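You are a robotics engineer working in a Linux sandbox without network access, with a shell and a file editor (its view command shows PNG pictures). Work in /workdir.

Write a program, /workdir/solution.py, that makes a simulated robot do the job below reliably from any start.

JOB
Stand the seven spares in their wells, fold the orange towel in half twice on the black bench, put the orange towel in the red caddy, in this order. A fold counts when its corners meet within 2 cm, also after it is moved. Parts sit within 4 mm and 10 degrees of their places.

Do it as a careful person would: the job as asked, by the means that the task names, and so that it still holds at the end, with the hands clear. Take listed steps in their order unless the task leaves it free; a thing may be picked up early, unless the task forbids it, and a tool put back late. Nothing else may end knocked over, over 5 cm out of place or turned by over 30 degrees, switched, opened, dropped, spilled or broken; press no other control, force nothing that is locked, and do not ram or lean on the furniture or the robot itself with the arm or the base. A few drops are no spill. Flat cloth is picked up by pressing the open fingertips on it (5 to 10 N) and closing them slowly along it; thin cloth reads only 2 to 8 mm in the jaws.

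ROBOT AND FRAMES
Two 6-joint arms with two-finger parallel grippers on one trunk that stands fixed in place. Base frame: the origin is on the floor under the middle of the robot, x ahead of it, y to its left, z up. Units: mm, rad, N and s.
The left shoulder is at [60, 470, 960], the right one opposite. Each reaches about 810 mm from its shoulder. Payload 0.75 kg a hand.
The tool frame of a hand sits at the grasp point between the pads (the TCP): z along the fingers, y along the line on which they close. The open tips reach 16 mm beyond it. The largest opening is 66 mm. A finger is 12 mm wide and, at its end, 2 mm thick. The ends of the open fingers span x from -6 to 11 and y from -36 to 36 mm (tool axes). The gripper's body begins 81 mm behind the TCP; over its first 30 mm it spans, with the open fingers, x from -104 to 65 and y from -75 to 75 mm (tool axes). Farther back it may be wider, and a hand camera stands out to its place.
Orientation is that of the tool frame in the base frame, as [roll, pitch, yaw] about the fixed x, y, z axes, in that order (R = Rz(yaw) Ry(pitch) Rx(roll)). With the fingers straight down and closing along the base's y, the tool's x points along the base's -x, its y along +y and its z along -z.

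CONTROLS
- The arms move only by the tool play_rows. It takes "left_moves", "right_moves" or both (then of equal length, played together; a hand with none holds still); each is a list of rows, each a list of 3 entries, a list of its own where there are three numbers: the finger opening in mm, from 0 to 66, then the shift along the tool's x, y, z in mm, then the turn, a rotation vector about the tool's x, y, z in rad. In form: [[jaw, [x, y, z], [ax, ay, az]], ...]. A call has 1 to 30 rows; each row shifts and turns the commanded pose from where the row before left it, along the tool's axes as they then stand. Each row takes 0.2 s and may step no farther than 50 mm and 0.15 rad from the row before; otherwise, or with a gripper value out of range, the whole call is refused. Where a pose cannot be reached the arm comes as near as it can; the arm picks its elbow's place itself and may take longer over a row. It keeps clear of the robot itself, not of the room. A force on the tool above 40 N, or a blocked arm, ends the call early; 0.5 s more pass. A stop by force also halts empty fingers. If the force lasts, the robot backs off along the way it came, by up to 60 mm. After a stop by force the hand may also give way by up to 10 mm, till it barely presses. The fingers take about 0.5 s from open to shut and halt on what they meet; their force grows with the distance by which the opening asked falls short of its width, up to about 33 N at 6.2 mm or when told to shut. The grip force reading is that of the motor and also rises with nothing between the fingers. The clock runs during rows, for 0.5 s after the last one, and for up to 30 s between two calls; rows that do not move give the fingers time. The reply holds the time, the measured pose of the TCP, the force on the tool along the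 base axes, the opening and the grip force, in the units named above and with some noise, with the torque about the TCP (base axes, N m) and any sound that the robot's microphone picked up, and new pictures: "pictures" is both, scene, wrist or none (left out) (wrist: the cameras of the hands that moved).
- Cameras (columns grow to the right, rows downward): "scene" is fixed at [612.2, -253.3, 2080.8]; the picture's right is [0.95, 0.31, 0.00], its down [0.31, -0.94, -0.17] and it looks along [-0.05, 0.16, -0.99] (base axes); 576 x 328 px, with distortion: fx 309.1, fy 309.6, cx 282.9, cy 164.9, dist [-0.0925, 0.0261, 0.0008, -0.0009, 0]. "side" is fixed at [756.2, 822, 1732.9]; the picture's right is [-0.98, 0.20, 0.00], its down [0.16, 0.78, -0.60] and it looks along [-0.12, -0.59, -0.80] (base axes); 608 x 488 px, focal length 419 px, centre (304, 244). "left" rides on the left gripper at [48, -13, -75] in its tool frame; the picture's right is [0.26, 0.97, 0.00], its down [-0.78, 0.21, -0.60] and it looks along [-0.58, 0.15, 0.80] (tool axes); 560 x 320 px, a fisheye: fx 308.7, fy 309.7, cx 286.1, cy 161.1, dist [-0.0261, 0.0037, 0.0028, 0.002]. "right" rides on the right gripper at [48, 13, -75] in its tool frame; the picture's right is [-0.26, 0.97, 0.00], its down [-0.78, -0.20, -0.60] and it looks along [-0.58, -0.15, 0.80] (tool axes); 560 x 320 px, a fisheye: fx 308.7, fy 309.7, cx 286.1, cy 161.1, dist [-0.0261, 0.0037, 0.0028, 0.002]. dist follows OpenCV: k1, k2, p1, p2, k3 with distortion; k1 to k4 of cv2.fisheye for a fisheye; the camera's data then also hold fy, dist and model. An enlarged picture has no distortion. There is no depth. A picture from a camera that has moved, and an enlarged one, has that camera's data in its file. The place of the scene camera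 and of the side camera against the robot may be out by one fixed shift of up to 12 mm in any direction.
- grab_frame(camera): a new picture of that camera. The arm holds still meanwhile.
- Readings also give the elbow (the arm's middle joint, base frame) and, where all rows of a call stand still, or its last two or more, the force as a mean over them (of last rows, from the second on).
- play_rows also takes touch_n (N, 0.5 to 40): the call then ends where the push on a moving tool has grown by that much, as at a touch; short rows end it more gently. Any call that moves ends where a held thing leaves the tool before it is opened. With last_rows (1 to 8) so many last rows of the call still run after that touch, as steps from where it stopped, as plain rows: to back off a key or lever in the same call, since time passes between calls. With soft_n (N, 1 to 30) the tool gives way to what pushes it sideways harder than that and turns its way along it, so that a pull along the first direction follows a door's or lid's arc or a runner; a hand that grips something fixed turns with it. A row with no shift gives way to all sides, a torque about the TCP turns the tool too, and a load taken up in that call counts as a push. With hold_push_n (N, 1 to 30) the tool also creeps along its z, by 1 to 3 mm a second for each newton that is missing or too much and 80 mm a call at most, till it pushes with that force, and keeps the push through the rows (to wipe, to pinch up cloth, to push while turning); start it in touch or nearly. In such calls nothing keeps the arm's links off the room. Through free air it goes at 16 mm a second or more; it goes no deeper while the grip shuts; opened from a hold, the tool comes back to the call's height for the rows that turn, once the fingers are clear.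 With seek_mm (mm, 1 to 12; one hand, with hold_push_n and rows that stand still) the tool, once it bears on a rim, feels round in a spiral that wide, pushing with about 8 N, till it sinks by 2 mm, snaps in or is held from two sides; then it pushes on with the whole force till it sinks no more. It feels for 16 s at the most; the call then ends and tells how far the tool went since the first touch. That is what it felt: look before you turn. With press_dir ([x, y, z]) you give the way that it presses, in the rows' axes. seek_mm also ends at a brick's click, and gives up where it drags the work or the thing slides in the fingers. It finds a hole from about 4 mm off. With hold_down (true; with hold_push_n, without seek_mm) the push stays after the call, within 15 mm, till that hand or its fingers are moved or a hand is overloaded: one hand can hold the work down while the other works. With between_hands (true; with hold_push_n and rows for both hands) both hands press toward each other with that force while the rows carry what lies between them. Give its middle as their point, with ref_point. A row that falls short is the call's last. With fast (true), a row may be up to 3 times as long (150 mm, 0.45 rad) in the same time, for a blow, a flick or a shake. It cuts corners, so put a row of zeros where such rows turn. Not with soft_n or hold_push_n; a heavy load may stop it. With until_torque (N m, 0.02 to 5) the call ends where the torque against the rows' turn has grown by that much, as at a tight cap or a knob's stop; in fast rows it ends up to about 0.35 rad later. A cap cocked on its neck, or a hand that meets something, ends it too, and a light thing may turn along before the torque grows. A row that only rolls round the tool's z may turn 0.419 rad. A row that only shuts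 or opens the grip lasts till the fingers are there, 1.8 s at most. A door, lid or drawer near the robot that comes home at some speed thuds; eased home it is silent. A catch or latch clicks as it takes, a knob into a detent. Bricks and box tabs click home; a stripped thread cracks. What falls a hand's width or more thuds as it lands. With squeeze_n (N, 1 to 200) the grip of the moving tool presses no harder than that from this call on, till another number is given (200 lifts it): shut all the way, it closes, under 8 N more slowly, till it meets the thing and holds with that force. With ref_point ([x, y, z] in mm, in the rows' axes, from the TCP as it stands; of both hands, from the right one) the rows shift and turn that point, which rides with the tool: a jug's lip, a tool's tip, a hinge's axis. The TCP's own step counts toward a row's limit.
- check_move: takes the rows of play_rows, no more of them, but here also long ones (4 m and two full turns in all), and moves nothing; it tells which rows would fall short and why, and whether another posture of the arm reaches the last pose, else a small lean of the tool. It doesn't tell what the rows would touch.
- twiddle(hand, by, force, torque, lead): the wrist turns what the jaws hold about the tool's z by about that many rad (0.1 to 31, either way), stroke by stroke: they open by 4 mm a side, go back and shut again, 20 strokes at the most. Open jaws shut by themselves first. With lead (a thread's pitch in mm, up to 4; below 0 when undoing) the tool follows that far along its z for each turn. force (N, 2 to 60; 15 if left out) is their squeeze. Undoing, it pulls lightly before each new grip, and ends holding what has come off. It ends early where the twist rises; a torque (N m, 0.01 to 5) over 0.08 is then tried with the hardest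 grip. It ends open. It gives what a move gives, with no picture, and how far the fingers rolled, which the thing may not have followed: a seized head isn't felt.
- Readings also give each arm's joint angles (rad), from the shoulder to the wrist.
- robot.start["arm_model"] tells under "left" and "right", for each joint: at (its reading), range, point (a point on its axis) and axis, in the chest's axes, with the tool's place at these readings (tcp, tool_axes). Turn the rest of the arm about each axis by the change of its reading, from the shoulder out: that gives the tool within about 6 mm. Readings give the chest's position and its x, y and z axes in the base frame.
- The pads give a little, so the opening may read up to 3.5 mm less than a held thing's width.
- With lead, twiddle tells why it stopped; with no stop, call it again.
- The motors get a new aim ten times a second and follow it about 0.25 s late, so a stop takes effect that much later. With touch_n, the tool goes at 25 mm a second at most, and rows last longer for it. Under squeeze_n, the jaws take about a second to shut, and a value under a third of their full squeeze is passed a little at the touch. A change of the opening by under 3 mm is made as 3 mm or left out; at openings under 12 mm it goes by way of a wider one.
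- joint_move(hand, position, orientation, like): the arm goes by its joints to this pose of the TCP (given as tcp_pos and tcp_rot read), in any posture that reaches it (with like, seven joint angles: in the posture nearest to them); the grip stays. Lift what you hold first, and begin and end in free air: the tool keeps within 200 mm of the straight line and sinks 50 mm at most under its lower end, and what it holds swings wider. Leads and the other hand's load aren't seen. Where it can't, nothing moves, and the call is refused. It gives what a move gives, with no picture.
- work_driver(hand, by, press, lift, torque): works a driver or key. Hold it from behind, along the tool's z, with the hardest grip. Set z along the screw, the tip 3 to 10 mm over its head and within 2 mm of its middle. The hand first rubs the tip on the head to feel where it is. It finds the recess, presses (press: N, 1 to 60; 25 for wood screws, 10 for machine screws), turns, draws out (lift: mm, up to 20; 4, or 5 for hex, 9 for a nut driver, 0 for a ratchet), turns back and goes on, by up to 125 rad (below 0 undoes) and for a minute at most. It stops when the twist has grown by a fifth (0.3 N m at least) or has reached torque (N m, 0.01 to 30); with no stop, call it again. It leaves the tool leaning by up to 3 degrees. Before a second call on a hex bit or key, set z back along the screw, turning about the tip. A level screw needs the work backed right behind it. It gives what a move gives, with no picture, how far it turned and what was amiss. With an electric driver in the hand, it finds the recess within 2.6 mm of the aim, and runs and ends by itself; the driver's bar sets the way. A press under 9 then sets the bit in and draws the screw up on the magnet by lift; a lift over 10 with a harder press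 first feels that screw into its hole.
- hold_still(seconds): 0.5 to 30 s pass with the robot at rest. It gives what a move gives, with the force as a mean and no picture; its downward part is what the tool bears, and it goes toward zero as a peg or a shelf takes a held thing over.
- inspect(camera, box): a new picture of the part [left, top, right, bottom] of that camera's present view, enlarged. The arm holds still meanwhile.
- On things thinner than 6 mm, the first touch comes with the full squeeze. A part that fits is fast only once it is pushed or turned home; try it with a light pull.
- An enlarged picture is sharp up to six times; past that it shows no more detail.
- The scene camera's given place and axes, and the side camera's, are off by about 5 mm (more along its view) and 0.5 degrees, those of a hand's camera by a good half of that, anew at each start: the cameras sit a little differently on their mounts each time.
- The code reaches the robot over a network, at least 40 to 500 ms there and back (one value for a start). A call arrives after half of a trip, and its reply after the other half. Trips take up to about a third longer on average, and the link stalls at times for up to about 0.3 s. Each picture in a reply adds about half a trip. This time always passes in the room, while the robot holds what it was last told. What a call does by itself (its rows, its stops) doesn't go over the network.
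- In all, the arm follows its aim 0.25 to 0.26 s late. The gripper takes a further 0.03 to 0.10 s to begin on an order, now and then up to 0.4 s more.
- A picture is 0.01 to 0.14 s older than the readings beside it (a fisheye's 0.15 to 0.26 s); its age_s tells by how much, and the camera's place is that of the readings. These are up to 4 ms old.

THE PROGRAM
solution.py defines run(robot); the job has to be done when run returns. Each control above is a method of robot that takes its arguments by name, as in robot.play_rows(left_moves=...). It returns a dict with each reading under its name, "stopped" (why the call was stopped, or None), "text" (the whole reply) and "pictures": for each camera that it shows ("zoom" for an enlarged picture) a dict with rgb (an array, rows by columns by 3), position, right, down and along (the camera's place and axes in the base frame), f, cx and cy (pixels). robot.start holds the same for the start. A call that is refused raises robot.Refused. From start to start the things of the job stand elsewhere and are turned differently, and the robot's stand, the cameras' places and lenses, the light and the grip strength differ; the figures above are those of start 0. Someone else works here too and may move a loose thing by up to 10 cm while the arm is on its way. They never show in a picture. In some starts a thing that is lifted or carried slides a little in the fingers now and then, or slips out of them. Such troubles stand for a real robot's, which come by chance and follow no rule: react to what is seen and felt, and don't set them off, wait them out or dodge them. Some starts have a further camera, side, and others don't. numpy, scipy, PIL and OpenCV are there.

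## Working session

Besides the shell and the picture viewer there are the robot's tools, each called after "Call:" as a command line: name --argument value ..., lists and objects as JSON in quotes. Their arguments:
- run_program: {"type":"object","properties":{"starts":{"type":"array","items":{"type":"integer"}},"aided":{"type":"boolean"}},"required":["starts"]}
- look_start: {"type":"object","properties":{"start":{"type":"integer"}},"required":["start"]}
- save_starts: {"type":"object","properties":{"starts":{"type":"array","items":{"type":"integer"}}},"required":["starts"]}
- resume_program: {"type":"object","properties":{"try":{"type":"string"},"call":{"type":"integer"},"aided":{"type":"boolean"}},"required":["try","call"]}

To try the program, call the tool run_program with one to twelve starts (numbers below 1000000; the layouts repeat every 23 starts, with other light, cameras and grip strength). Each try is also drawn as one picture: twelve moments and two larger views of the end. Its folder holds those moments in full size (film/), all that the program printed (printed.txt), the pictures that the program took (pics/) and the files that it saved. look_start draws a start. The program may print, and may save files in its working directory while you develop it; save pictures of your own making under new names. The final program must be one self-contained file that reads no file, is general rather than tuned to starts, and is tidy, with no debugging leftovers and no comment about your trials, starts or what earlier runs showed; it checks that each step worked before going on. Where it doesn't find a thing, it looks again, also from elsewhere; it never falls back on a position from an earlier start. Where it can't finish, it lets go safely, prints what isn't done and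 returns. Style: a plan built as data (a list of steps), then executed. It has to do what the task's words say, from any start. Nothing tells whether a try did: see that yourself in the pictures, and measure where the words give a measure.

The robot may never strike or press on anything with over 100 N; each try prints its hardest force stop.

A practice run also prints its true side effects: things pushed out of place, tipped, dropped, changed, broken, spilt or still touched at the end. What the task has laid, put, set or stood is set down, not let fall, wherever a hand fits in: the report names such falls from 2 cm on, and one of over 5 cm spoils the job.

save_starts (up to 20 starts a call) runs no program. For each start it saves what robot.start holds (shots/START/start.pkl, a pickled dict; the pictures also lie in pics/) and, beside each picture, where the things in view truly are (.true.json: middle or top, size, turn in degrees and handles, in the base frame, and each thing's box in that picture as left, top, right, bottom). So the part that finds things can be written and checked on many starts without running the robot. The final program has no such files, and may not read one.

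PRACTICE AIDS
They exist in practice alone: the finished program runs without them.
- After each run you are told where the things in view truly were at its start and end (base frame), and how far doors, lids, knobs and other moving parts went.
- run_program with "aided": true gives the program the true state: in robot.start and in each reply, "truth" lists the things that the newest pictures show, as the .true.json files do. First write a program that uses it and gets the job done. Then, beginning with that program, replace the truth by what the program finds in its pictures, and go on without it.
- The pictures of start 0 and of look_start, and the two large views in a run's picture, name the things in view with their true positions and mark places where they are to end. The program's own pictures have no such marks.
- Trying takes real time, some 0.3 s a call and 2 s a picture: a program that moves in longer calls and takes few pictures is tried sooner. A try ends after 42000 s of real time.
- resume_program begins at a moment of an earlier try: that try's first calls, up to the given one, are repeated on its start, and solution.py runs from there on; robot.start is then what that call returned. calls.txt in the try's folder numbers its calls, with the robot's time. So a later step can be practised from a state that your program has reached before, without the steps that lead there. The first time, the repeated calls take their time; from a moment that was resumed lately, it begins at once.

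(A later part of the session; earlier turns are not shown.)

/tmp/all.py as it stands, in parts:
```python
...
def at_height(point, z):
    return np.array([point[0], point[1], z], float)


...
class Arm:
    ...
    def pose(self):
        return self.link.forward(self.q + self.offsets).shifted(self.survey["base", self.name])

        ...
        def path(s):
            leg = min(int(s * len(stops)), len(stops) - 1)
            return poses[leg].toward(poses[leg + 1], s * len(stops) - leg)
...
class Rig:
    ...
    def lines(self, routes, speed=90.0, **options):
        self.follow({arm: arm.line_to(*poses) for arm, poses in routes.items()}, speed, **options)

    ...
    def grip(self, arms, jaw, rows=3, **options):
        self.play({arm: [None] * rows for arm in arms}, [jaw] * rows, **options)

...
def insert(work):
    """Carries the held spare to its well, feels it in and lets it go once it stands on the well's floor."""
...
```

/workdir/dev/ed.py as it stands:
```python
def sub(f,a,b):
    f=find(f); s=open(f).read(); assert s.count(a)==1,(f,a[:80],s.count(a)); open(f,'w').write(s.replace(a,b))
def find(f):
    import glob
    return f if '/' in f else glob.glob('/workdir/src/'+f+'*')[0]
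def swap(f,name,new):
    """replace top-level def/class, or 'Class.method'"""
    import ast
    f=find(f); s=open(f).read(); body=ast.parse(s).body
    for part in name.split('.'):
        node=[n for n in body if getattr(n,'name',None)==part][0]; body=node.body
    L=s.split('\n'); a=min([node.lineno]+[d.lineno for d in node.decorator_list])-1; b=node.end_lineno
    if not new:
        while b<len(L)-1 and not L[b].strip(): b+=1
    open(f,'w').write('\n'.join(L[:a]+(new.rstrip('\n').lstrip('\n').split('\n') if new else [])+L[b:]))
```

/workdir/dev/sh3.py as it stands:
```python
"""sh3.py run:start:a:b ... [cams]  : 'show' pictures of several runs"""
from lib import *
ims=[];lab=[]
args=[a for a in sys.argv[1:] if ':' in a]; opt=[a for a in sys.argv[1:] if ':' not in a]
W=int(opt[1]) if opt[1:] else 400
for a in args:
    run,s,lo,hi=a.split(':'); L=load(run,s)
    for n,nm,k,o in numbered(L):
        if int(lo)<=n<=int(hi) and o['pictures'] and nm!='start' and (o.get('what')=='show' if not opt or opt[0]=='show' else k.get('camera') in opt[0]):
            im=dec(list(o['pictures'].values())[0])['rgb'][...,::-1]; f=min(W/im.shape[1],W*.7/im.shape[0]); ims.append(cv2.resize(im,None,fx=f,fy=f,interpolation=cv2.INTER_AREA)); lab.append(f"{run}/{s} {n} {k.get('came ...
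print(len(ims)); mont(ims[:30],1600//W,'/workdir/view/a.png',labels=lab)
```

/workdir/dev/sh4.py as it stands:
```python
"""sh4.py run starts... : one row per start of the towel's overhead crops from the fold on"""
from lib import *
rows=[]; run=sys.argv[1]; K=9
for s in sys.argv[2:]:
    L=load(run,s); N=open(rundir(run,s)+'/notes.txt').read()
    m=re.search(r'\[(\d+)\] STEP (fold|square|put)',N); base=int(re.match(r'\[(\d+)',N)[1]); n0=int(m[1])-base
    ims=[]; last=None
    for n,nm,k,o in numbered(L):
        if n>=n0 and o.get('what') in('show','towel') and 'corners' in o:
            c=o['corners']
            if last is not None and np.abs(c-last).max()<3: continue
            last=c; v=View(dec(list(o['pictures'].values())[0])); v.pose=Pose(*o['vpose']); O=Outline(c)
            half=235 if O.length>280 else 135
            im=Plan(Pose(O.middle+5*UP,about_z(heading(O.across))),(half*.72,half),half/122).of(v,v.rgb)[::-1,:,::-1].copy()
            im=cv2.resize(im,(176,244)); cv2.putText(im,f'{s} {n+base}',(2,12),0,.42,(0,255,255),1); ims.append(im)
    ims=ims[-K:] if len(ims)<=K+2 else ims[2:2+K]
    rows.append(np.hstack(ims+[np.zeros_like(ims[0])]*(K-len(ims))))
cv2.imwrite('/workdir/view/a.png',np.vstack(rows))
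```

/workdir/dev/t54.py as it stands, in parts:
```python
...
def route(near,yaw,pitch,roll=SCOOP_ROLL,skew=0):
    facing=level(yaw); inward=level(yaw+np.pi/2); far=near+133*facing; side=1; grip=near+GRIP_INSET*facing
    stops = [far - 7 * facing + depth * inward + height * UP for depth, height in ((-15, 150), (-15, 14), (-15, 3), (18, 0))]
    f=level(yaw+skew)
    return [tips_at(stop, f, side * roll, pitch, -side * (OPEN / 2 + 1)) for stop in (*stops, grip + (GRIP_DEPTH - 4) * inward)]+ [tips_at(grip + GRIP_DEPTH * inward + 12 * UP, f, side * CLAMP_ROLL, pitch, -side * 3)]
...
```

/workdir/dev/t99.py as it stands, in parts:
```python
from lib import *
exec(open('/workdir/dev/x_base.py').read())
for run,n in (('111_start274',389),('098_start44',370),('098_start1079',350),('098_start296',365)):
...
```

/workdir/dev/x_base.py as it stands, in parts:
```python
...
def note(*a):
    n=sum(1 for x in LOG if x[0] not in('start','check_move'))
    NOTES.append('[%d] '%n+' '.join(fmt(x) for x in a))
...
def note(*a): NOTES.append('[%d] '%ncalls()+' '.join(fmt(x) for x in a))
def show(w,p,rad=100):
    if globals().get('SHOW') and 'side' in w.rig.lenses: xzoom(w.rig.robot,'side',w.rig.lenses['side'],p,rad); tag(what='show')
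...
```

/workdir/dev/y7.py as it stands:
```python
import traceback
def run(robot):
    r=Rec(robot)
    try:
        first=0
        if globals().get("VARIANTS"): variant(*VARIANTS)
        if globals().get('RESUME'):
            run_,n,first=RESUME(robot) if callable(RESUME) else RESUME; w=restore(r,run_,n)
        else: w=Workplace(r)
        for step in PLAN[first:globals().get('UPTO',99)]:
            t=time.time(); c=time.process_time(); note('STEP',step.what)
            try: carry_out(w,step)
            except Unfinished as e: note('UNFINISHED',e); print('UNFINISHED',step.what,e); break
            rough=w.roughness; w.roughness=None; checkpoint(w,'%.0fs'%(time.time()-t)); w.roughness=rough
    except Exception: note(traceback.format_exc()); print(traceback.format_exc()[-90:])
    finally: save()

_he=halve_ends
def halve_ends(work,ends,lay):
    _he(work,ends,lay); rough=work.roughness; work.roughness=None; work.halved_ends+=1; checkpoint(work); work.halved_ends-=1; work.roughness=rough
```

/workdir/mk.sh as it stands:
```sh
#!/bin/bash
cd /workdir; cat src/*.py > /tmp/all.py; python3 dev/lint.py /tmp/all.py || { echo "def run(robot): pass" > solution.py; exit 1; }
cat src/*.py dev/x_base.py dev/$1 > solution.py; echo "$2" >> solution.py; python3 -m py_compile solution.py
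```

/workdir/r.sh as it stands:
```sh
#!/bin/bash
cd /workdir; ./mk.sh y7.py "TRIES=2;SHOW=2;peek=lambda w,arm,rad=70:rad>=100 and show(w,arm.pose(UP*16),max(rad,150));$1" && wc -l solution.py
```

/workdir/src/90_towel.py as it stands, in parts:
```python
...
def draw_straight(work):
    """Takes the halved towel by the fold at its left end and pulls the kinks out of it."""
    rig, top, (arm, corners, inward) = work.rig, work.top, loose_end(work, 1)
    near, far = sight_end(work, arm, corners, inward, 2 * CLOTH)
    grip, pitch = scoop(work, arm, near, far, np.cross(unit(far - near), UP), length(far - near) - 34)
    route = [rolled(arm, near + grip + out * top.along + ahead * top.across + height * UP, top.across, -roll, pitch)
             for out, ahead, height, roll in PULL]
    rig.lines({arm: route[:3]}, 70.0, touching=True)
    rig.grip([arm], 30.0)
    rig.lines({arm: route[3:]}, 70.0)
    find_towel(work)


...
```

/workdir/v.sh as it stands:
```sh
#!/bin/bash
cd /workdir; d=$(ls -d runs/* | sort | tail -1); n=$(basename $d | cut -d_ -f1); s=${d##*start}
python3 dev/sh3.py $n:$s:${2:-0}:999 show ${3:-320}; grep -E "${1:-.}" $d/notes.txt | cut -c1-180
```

```bash
cd /workdir && cp dev/final_v3.py solution.py; for s in 44 136 159 274 1056 1148; do grep -E "TRUE" runs/119_start$s/notes.txt | sed 's/.*gaps//' | uniq | sed -n 4,14p | cut -c1-26 | tr '\n' ' '; echo; done; cd dev; python3 sh4.py 119 44 136 159 274 1056 1148
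```

```text
 (39 19 365 386 402 349)  (7 22 376 385 379 382)  (12 22 19 26 8 30)  (13 21 20 26 9 30)  (12 20 21 27 10 31)  (12 21 21 28 10 31)  (54 17 63 27 12 80) 
 (9 13 358 359 359 359)  (18 30 345 367 337 375)  (20 22 13 25 9 12)  (23 19 17 22 9 7)  (21 16 14 19 8 10)  (21 15 13 19 8 9)  (22 13 13 18 9 8)  (24 14 12 23 13 9)  (23 14 12 22 12 8)  (24 15 13 22 11 10)  (25 15 13 24 13 9) 
 (21 7 350 369 371 348)  (6 22 376 394 372 397)  (24 28 17 33 7 19)  (24 28 17 33 7 20)  (22 28 15 34 7 20)  (21 30 15 34 6 22)  (22 30 16 34 6 21)  (21 27 15 31 6 22)  (21 28 15 32 6 22)  (21 29 15 32 5 22)  (21 28 15 31 5 22) 
 (22 28 366 369 386 350)  (12 10 398 398 393 403)  (19 22 14 26 5 18)  (19 20 14 24 5 16)  (16 5 12 9 4 12)  (16 7 12 11 5 14)  (16 16 7 21 8 14) 
 (20 23 368 368 386 350)  (6 1 396 396 396 396)  (9 17 7 16 4 11)  (10 13 8 12 4 7)  (6 17 3 17 7 15) 
 (24 21 339 361 359 342)  (19 20 382 395 400 377)  (20 16 6 10 17 15)  (15 17 6 9 13 16)  (21 20 16 9 19 14) 
```

View /workdir/view/a.png

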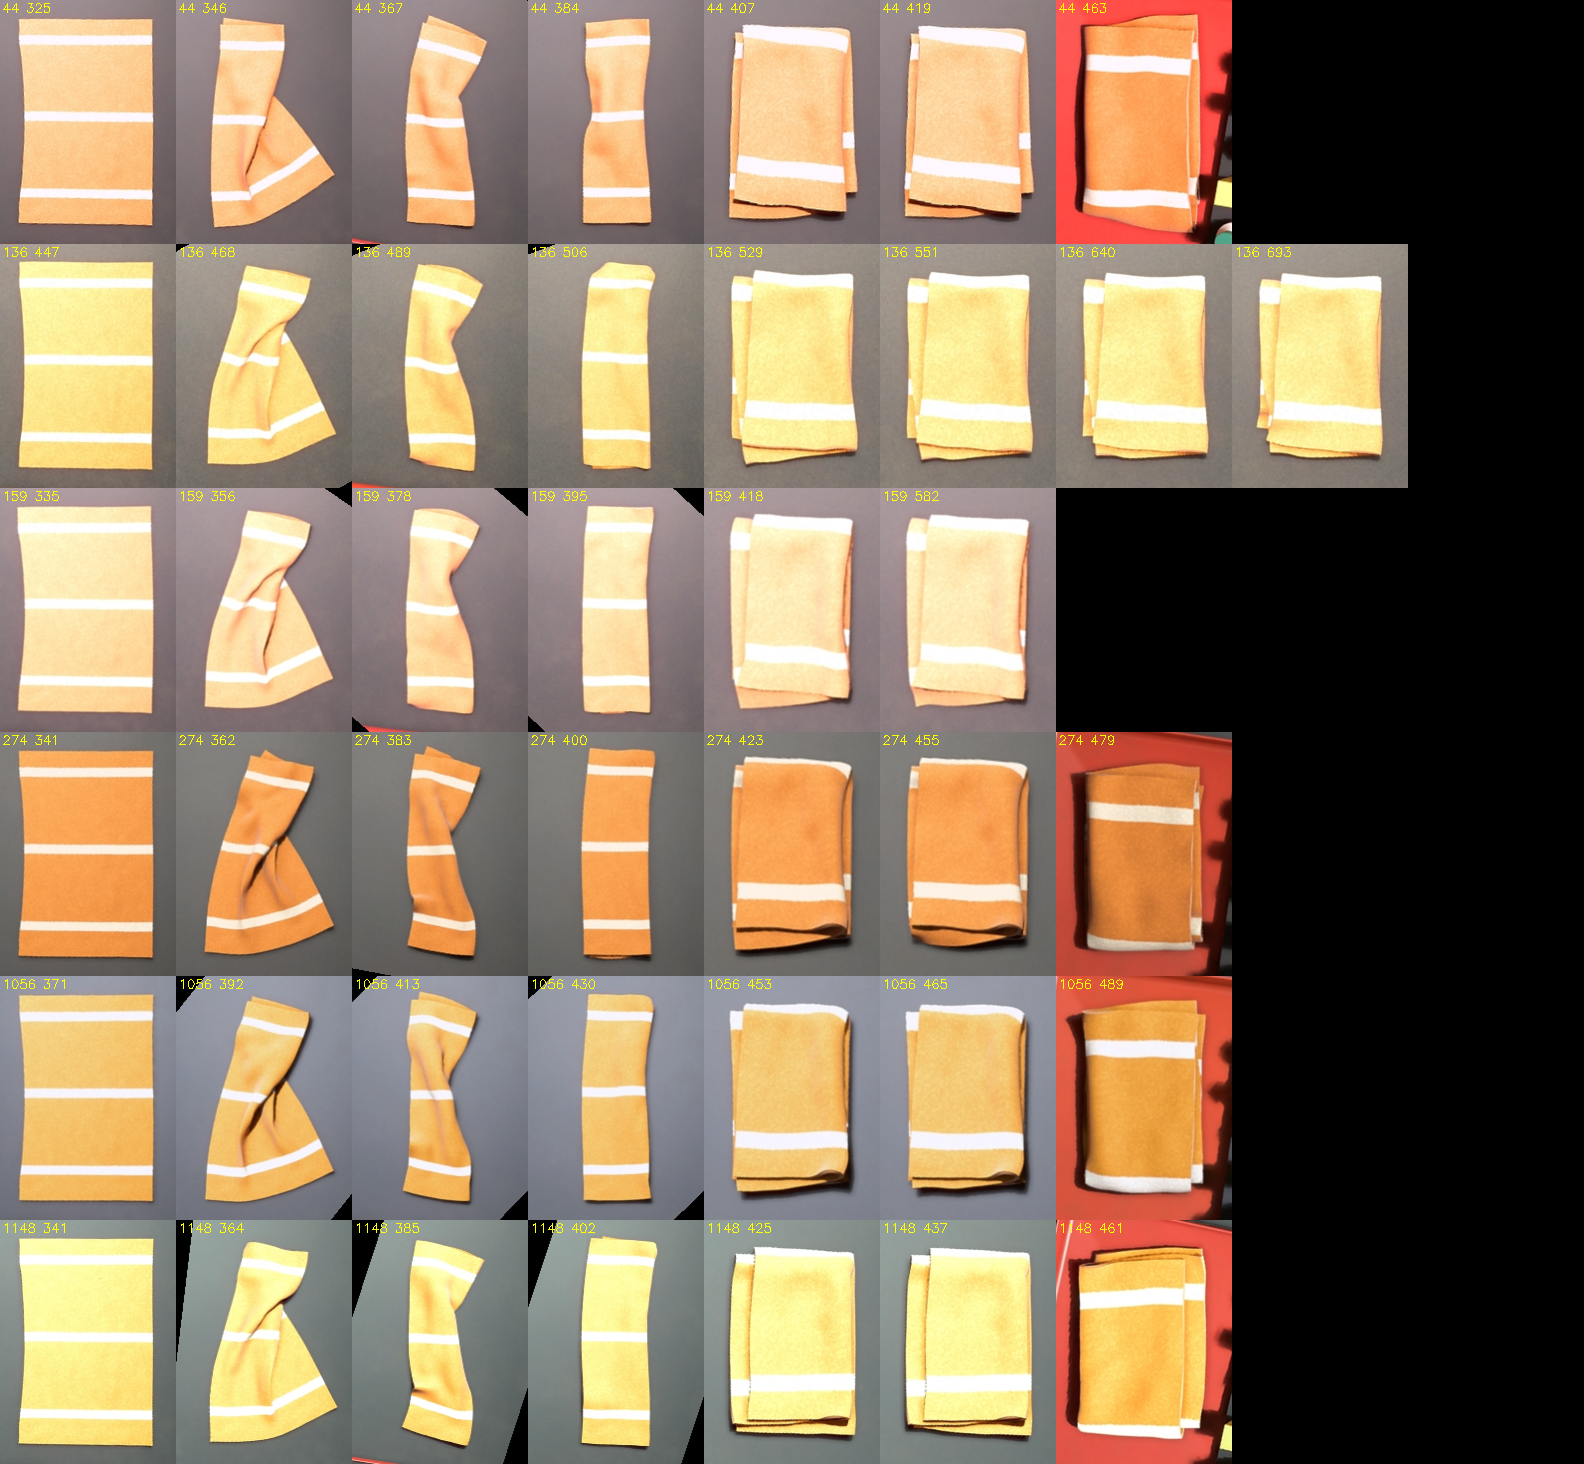

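```bash
cd /workdir && rm -rf dev/src_v5 && cp -r src dev/src_v5 && cat > /tmp/e.py <<'EOF'
import sys; sys.path.insert(0,'/workdir/dev')
from ed import *
sub('90','''    rig.lines({arm: route[:3]}, 70.0, touching=True)
    rig.grip([arm], 30.0)
    rig.lines({arm: route[3:]}, 70.0)''','''    for r in route[:-2]: rig.lines({arm: [r]}, 70.0, touching=True); show(work, at_height(arm.pose.p, work.bench + 150), 280); note(arm.width)
    rig.grip([arm], 30.0)
    rig.lines({arm: route[-2:]}, 70.0)''')
EOF
python3 /tmp/e.py; grep CHECKP runs/119_start159/notes.txt | tail -4;  ./r.sh "RESUME=('119_start159',378,11);UPTO=12;PULL=((0,-10,70,.7),(-90,-40,260,.3),(-240,-45,395,.1),(-250,-45,350,.2),(-150,-45,220,.5),(-20,-45,80,.7),(70,-35,12,.8),(120,-35,25,.6),(120,-35,130,.2))"
```

```text
[356] CHECKPOINT 356 
[378] CHECKPOINT 378 
[395] CHECKPOINT 395 268s
[418] CHECKPOINT 418 86s
2924 solution.py
```

Call:
resume_program --try "119_start159" --call 378 --aided true

```text
start 159: the program ran to its end; ended at 962 s after 65 calls; force stops 0; side effects: none; picture: runs/120_start159/film.png
truly, at the start (base frame, mm): grease pot middle [592.0, -853.0, 773.0], turned -93.0 degrees; small descaler bottle middle [698.0, -532.0, 791.0], turned -75.0 degrees; yellow thermostat carton middle [566.0, -739.0, 784.0], turned -38.0 degrees; drain valve middle [485.0, -598.0, 777.0], turned -102.0 degrees; anode rod middle [396.0, -545.0, 797.0], turned -165.0 degrees; sealant stick middle [651.0, -728.0, 785.0], turned -132.0 degrees; blue lamp carton middle [400.0, -626.0, 776.0], turned 73.0 degrees; orange towel middle [299.0, -833.0, 753.0], its own corners [[68.0, -889.0, 752.0], [250.0, -1063.0, 754.0], [525.0, -773.0, 752.0], [349.0, -605.0, 752.0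]], 97% lying open; black bench top [370.0, -971.0, 749.0], turned -138.0 degrees; red caddy top [-14.0, -1137.0, 753.0], turned -138.0 degrees
truly, at the end (base frame, mm): grease pot middle [188.0, -1141.0, 777.0], turned -156.0 degrees; small descaler bottle middle [152.0, -1103.0, 795.0], turned -138.0 degrees; yellow thermostat carton middle [121.0, -1067.0, 788.0], turned -138.0 degrees; drain valve middle [88.0, -1033.0, 781.0], turned -167.0 degrees; anode rod middle [59.0, -1000.0, 801.0], turned 133.0 degrees; sealant stick middle [30.0, -967.0, 789.0], turned -178.0 degrees; blue lamp carton middle [0.0, -934.0, 780.0], turned 45.0 degrees; orange towel middle [336.0, -730.0, 760.0], its own corners [[189.0, -789.0, 751.0], [223.0, -794.0, 751.0], [439.0, -623.0, 751.0], [423.0, -608.0, 751.0]], 48% lying open; black bench top [370.0, -971.0, 749.0], turned -138.0 degrees; red caddy top [-14.0, -1137.0, 753.0], turned -138.0 degrees
While trying to fold the towel in half along its length: the towel's long edges don't meet
While trying to fold the towel in half along its length: the towel's long edges don't meet
UNFINISHED fold the towel in half along its length it went wrong 2 times
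```

```bash
cd /workdir && ./v.sh "TRUE|MISHAP|UNFIN|reach|stagger|STEP|Error|spread|CHECK|clamp" 0 266; cp dev/final_v3.py solution.py
```

```text
18
[378] STEP fold the towel in half along its length
[380] TRUE ((142 -944 0) (158 -931 0) (399 -677 1) (393 -674 6)) 0.45 gaps (21 7 350 369 371 348)
[391] clamped [ -2.6   0.4 -10.7] 4.80
[410] TRUE ((161 -895 0) (210 -865 0) (420 -689 0) (383 -676 0)) 0.43 gaps (57 39 274 312 331 256)
[410] MISHAP fold the towel in half along its length the towel's long edges don't meet
[413] TRUE ((161 -895 0) (210 -865 0) (420 -689 0) (383 -676 0)) 0.43 gaps (57 39 274 312 331 256)
[424] clamped [-1.1 -1.  -8.7] 4.80
[443] TRUE ((189 -789 0) (223 -794 0) (439 -623 0) (423 -608 0)) 0.48 gaps (34 22 275 296 300 273)
[443] MISHAP fold the towel in half along its length the towel's long edges don't meet
[443] UNFINISHED it went wrong 2 times
```

View /workdir/view/a.png

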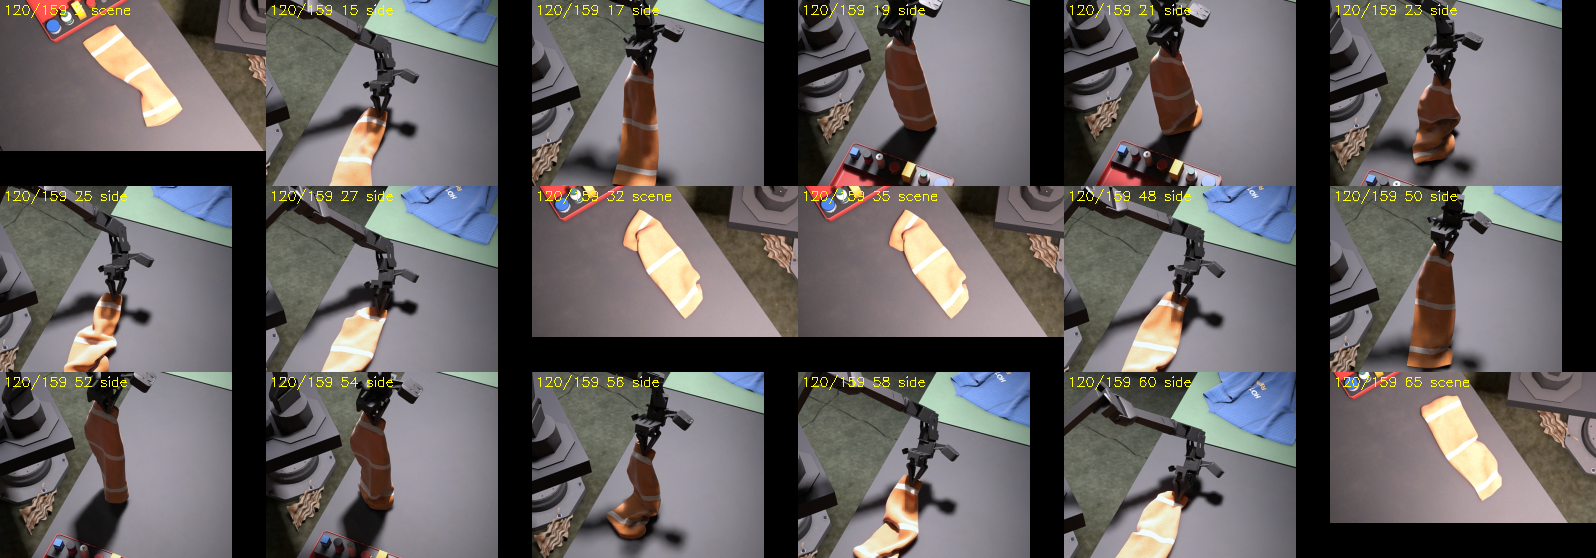

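```bash
cd /workdir && ./r.sh "TRIES=1;RESUME=('119_start159',378,11);UPTO=12;PULL=((10,-10,70,.7),(15,-25,170,.6),(75,-25,70,.7),(95,-15,12,.8),(145,-15,25,.6),(145,-15,130,.2))"
```

```text
2924 solution.py
```

Call:
resume_program --try "119_start159" --call 378 --aided true

```text
start 159: the program ran to its end; ended at 869 s after 26 calls; force stops 0; side effects: none; picture: runs/121_start159/film.png
truly, at the start (base frame, mm): grease pot middle [592.0, -853.0, 773.0], turned -93.0 degrees; small descaler bottle middle [698.0, -532.0, 791.0], turned -75.0 degrees; yellow thermostat carton middle [566.0, -739.0, 784.0], turned -38.0 degrees; drain valve middle [485.0, -598.0, 777.0], turned -102.0 degrees; anode rod middle [396.0, -545.0, 797.0], turned -165.0 degrees; sealant stick middle [651.0, -728.0, 785.0], turned -132.0 degrees; blue lamp carton middle [400.0, -626.0, 776.0], turned 73.0 degrees; orange towel middle [299.0, -833.0, 753.0], its own corners [[68.0, -889.0, 752.0], [250.0, -1063.0, 754.0], [525.0, -773.0, 752.0], [349.0, -605.0, 752.0]], 97% lying open; black bench top [370.0, -971.0, 749.0], turned -138.0 degrees; red caddy top [-14.0, -1137.0, 753.0], turned -138.0 degrees
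truly, at the end (base frame, mm): grease pot middle [188.0, -1141.0, 777.0], turned -156.0 degrees; small descaler bottle middle [152.0, -1103.0, 795.0], turned -138.0 degrees; yellow thermostat carton middle [121.0, -1067.0, 788.0], turned -138.0 degrees; drain valve middle [88.0, -1033.0, 781.0], turned -167.0 degrees; anode rod middle [59.0, -1000.0, 801.0], turned 133.0 degrees; sealant stick middle [30.0, -967.0, 789.0], turned -178.0 degrees; blue lamp carton middle [0.0, -934.0, 780.0], turned 45.0 degrees; orange towel middle [342.0, -814.0, 758.0], its own corners [[170.0, -926.0, 753.0], [172.0, -933.0, 751.0], [449.0, -653.0, 754.0], [432.0, -649.0, 751.0]], 50% lying open; black bench top [370.0, -971.0, 749.0], turned -138.0 degrees; red caddy top [-14.0, -1137.0, 753.0], turned -138.0 degrees
```

```bash
cd /workdir && ./v.sh "TRUE|MISHAP|UNFIN|reach|stagger|STEP|Error|spread|CHECK|clamp" 0 400; cp dev/final_v3.py solution.py
```

```text
6
[378] STEP fold the towel in half along its length
[380] TRUE ((142 -944 0) (158 -931 0) (399 -677 1) (393 -674 6)) 0.45 gaps (21 7 350 369 371 348)
[391] clamped [-3.3 -1.6 -8.6] 4.80
[404] TRUE ((170 -926 2) (172 -933 0) (449 -653 3) (432 -649 0)) 0.50 gaps (7 17 394 381 390 385)
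[404] CHECKPOINT 404 80s
```

View /workdir/view/a.png

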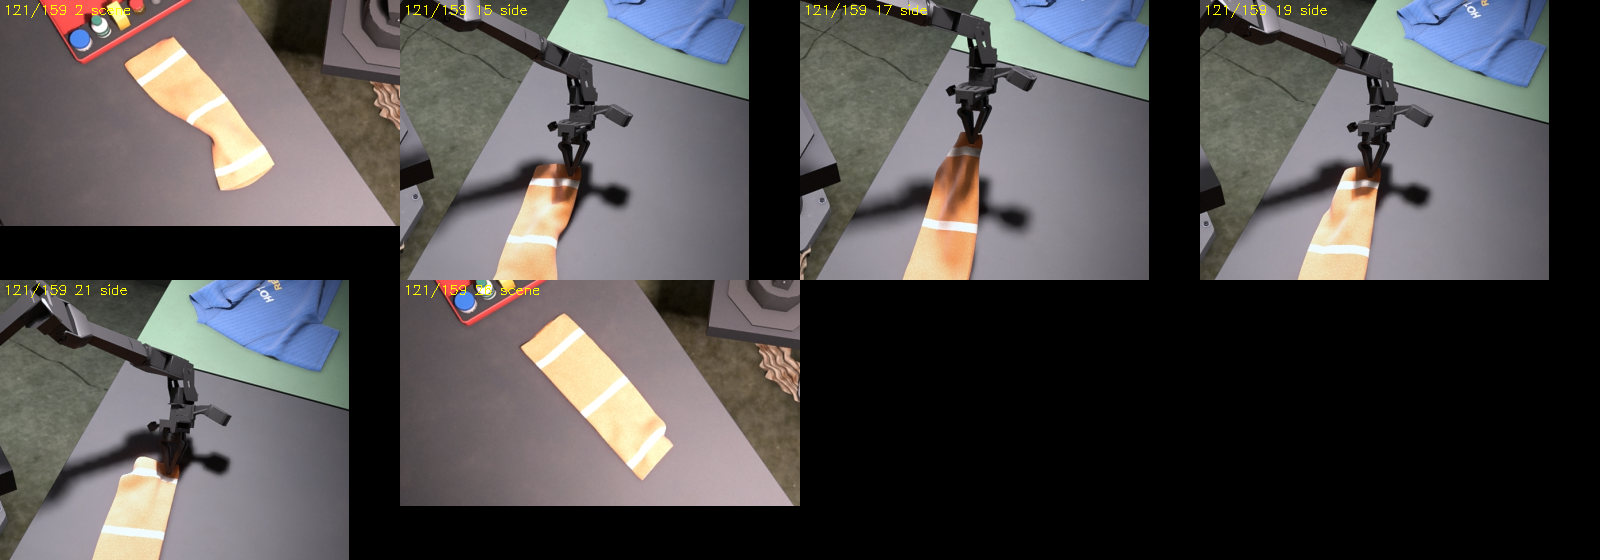

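```bash
cd /workdir && sed -i 's/length(far - near) - 34)/length(far - near) - 42)/' src/90_towel.py && ./r.sh "TRIES=1;RESUME=('119_start159',378,11);UPTO=13;PULL=((15,0,25,.75),(70,-15,25,.75),(95,-15,12,.8),(145,-15,25,.6),(145,-15,130,.2))"
```

```text
2924 solution.py
```

Call:
resume_program --try "119_start159" --call 378 --aided true

```text
start 159: the program ran to its end; ended at 929 s after 49 calls; force stops 0; side effects: none; picture: runs/122_start159/film.png
truly, at the start (base frame, mm): grease pot middle [592.0, -853.0, 773.0], turned -93.0 degrees; small descaler bottle middle [698.0, -532.0, 791.0], turned -75.0 degrees; yellow thermostat carton middle [566.0, -739.0, 784.0], turned -38.0 degrees; drain valve middle [485.0, -598.0, 777.0], turned -102.0 degrees; anode rod middle [396.0, -545.0, 797.0], turned -165.0 degrees; sealant stick middle [651.0, -728.0, 785.0], turned -132.0 degrees; blue lamp carton middle [400.0, -626.0, 776.0], turned 73.0 degrees; orange towel middle [299.0, -833.0, 753.0], its own corners [[68.0, -889.0, 752.0], [250.0, -1063.0, 754.0], [525.0, -773.0, 752.0], [349.0, -605.0, 752.0]], 97% lying open; black bench top [370.0, -971.0, 749.0], turned -138.0 degrees; red caddy top [-14.0, -1137.0, 753.0], turned -138.0 degrees
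truly, at the end (base frame, mm): grease pot middle [188.0, -1141.0, 777.0], turned -156.0 degrees; small descaler bottle middle [152.0, -1103.0, 795.0], turned -138.0 degrees; yellow thermostat carton middle [121.0, -1067.0, 788.0], turned -138.0 degrees; drain valve middle [88.0, -1033.0, 781.0], turned -167.0 degrees; anode rod middle [59.0, -1000.0, 801.0], turned 133.0 degrees; sealant stick middle [30.0, -967.0, 789.0], turned -178.0 degrees; blue lamp carton middle [0.0, -934.0, 780.0], turned 45.0 degrees; orange towel middle [311.0, -791.0, 761.0], its own corners [[243.0, -776.0, 751.0], [267.0, -880.0, 751.0], [223.0, -713.0, 752.0], [167.0, -881.0, 756.0]], 35% lying open; black bench top [370.0, -971.0, 749.0], turned -138.0 degrees; red caddy top [-14.0, -1137.0, 753.0], turned -138.0 degrees
While trying to fold the towel in half across: the towel's ends don't meet
UNFINISHED fold the towel in half across it went wrong 1 times
```

```bash
cd /workdir && ./v.sh "TRUE|MISHAP|UNFIN|reach|stagger|STEP|Error|spread|CHECK|clamp" 0 320; cp dev/final_v3.py solution.py
```

```text
9
[378] STEP fold the towel in half along its length
[380] TRUE ((142 -944 0) (158 -931 0) (399 -677 1) (393 -674 6)) 0.45 gaps (21 7 350 369 371 348)
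[391] clamped [ -2.9  -0.7 -10.6] 4.60
[402] TRUE ((174 -932 5) (176 -927 0) (384 -653 1) (398 -620 0)) 0.50 gaps (5 36 344 384 349 379)
[402] CHECKPOINT 402 69s
[402] STEP fold the towel in half across
[404] TRUE ((174 -932 5) (176 -927 0) (384 -653 1) (398 -620 0)) 0.50 gaps (5 36 344 384 349 379)
[415] clamped [ 0.3 -0.2 -5.3] 2.90
[427] TRUE ((243 -776 0) (267 -880 0) (223 -713 1) (167 -881 5)) 0.35 gaps (107 177 173 130 66 100)
[427] MISHAP fold the towel in half across the towel's ends don't meet
[427] UNFINISHED it went wrong 1 times
```

View /workdir/view/a.png

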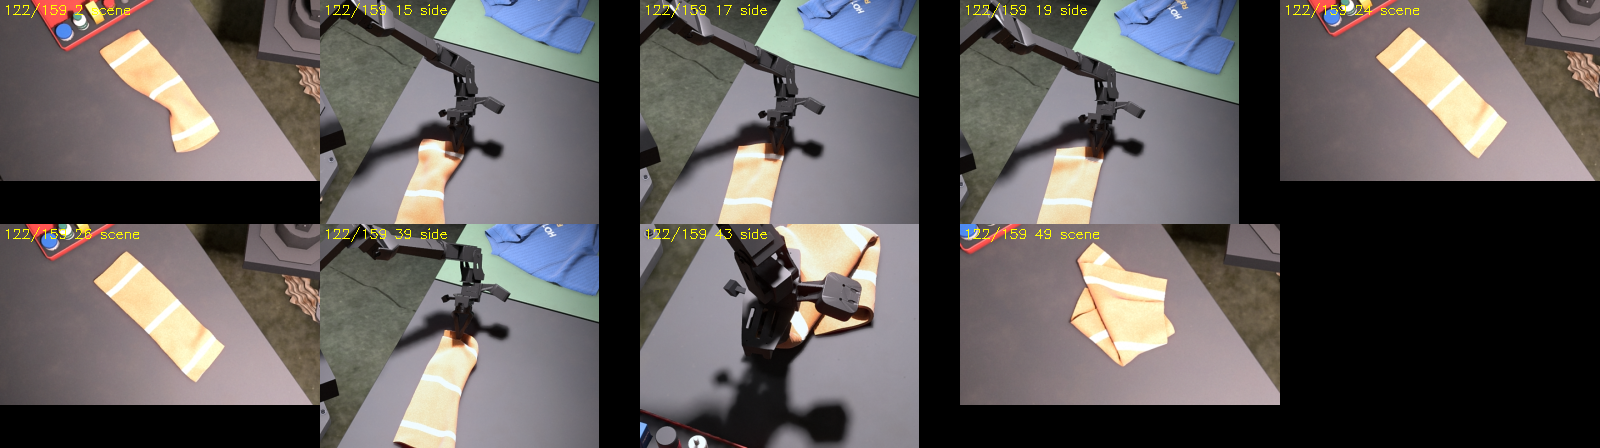

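```bash
cd /workdir && sed -i 's/length(far - near) - 42)/length(far - near) - 30)/' src/90_towel.py && ./r.sh "TRIES=1;RESUME=('119_start159',378,11);UPTO=13;PULL=((10,-15,70,.7),(10,-65,160,.6),(65,-55,75,.7),(88,5,12,.8),(138,5,25,.6),(138,5,130,.2))"
```

```text
2924 solution.py
```

Call:
resume_program --try "119_start159" --call 378 --aided true

```text
start 159: the program ran to its end; ended at 933 s after 51 calls; force stops 0; side effects: none; picture: runs/123_start159/film.png
truly, at the start (base frame, mm): grease pot middle [592.0, -853.0, 773.0], turned -93.0 degrees; small descaler bottle middle [698.0, -532.0, 791.0], turned -75.0 degrees; yellow thermostat carton middle [566.0, -739.0, 784.0], turned -38.0 degrees; drain valve middle [485.0, -598.0, 777.0], turned -102.0 degrees; anode rod middle [396.0, -545.0, 797.0], turned -165.0 degrees; sealant stick middle [651.0, -728.0, 785.0], turned -132.0 degrees; blue lamp carton middle [400.0, -626.0, 776.0], turned 73.0 degrees; orange towel middle [299.0, -833.0, 753.0], its own corners [[68.0, -889.0, 752.0], [250.0, -1063.0, 754.0], [525.0, -773.0, 752.0], [349.0, -605.0, 752.0]], 97% lying open; black bench top [370.0, -971.0, 749.0], turned -138.0 degrees; red caddy top [-14.0, -1137.0, 753.0], turned -138.0 degrees
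truly, at the end (base frame, mm): grease pot middle [188.0, -1141.0, 777.0], turned -156.0 degrees; small descaler bottle middle [152.0, -1103.0, 795.0], turned -138.0 degrees; yellow thermostat carton middle [121.0, -1067.0, 788.0], turned -138.0 degrees; drain valve middle [88.0, -1033.0, 781.0], turned -167.0 degrees; anode rod middle [59.0, -1000.0, 801.0], turned 133.0 degrees; sealant stick middle [30.0, -967.0, 789.0], turned -178.0 degrees; blue lamp carton middle [0.0, -934.0, 780.0], turned 45.0 degrees; orange towel middle [359.0, -794.0, 761.0], its own corners [[257.0, -806.0, 751.0], [260.0, -830.0, 751.0], [255.0, -813.0, 768.0], [236.0, -829.0, 764.0]], 28% lying open; black bench top [370.0, -971.0, 749.0], turned -138.0 degrees; red caddy top [-14.0, -1137.0, 753.0], turned -138.0 degrees
```

```bash
cd /workdir && ./v.sh "TRUE|MISHAP|UNFIN|reach|stagger|STEP|Error|spread|CHECK|clamp" 0 320; cp dev/final_v3.py solution.py
```

```text
10
[378] STEP fold the towel in half along its length
[380] TRUE ((142 -944 0) (158 -931 0) (399 -677 1) (393 -674 6)) 0.45 gaps (21 7 350 369 371 348)
[391] clamped [-2.9 -2.  -9. ] 5.30
[404] TRUE ((162 -918 0) (166 -935 0) (436 -649 1) (426 -645 0)) 0.49 gaps (17 11 393 380 384 389)
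[404] CHECKPOINT 404 102s
[404] STEP fold the towel in half across
[406] TRUE ((162 -918 0) (166 -935 0) (436 -649 1) (426 -645 0)) 0.49 gaps (17 11 393 380 384 389)
[417] clamped [-3.3 -2.3 -9.1] 4.60
[429] TRUE ((257 -806 0) (260 -830 0) (255 -813 17) (236 -829 13)) 0.28 gaps (24 25 18 31 7 24)
[429] CHECKPOINT 429 110s
```

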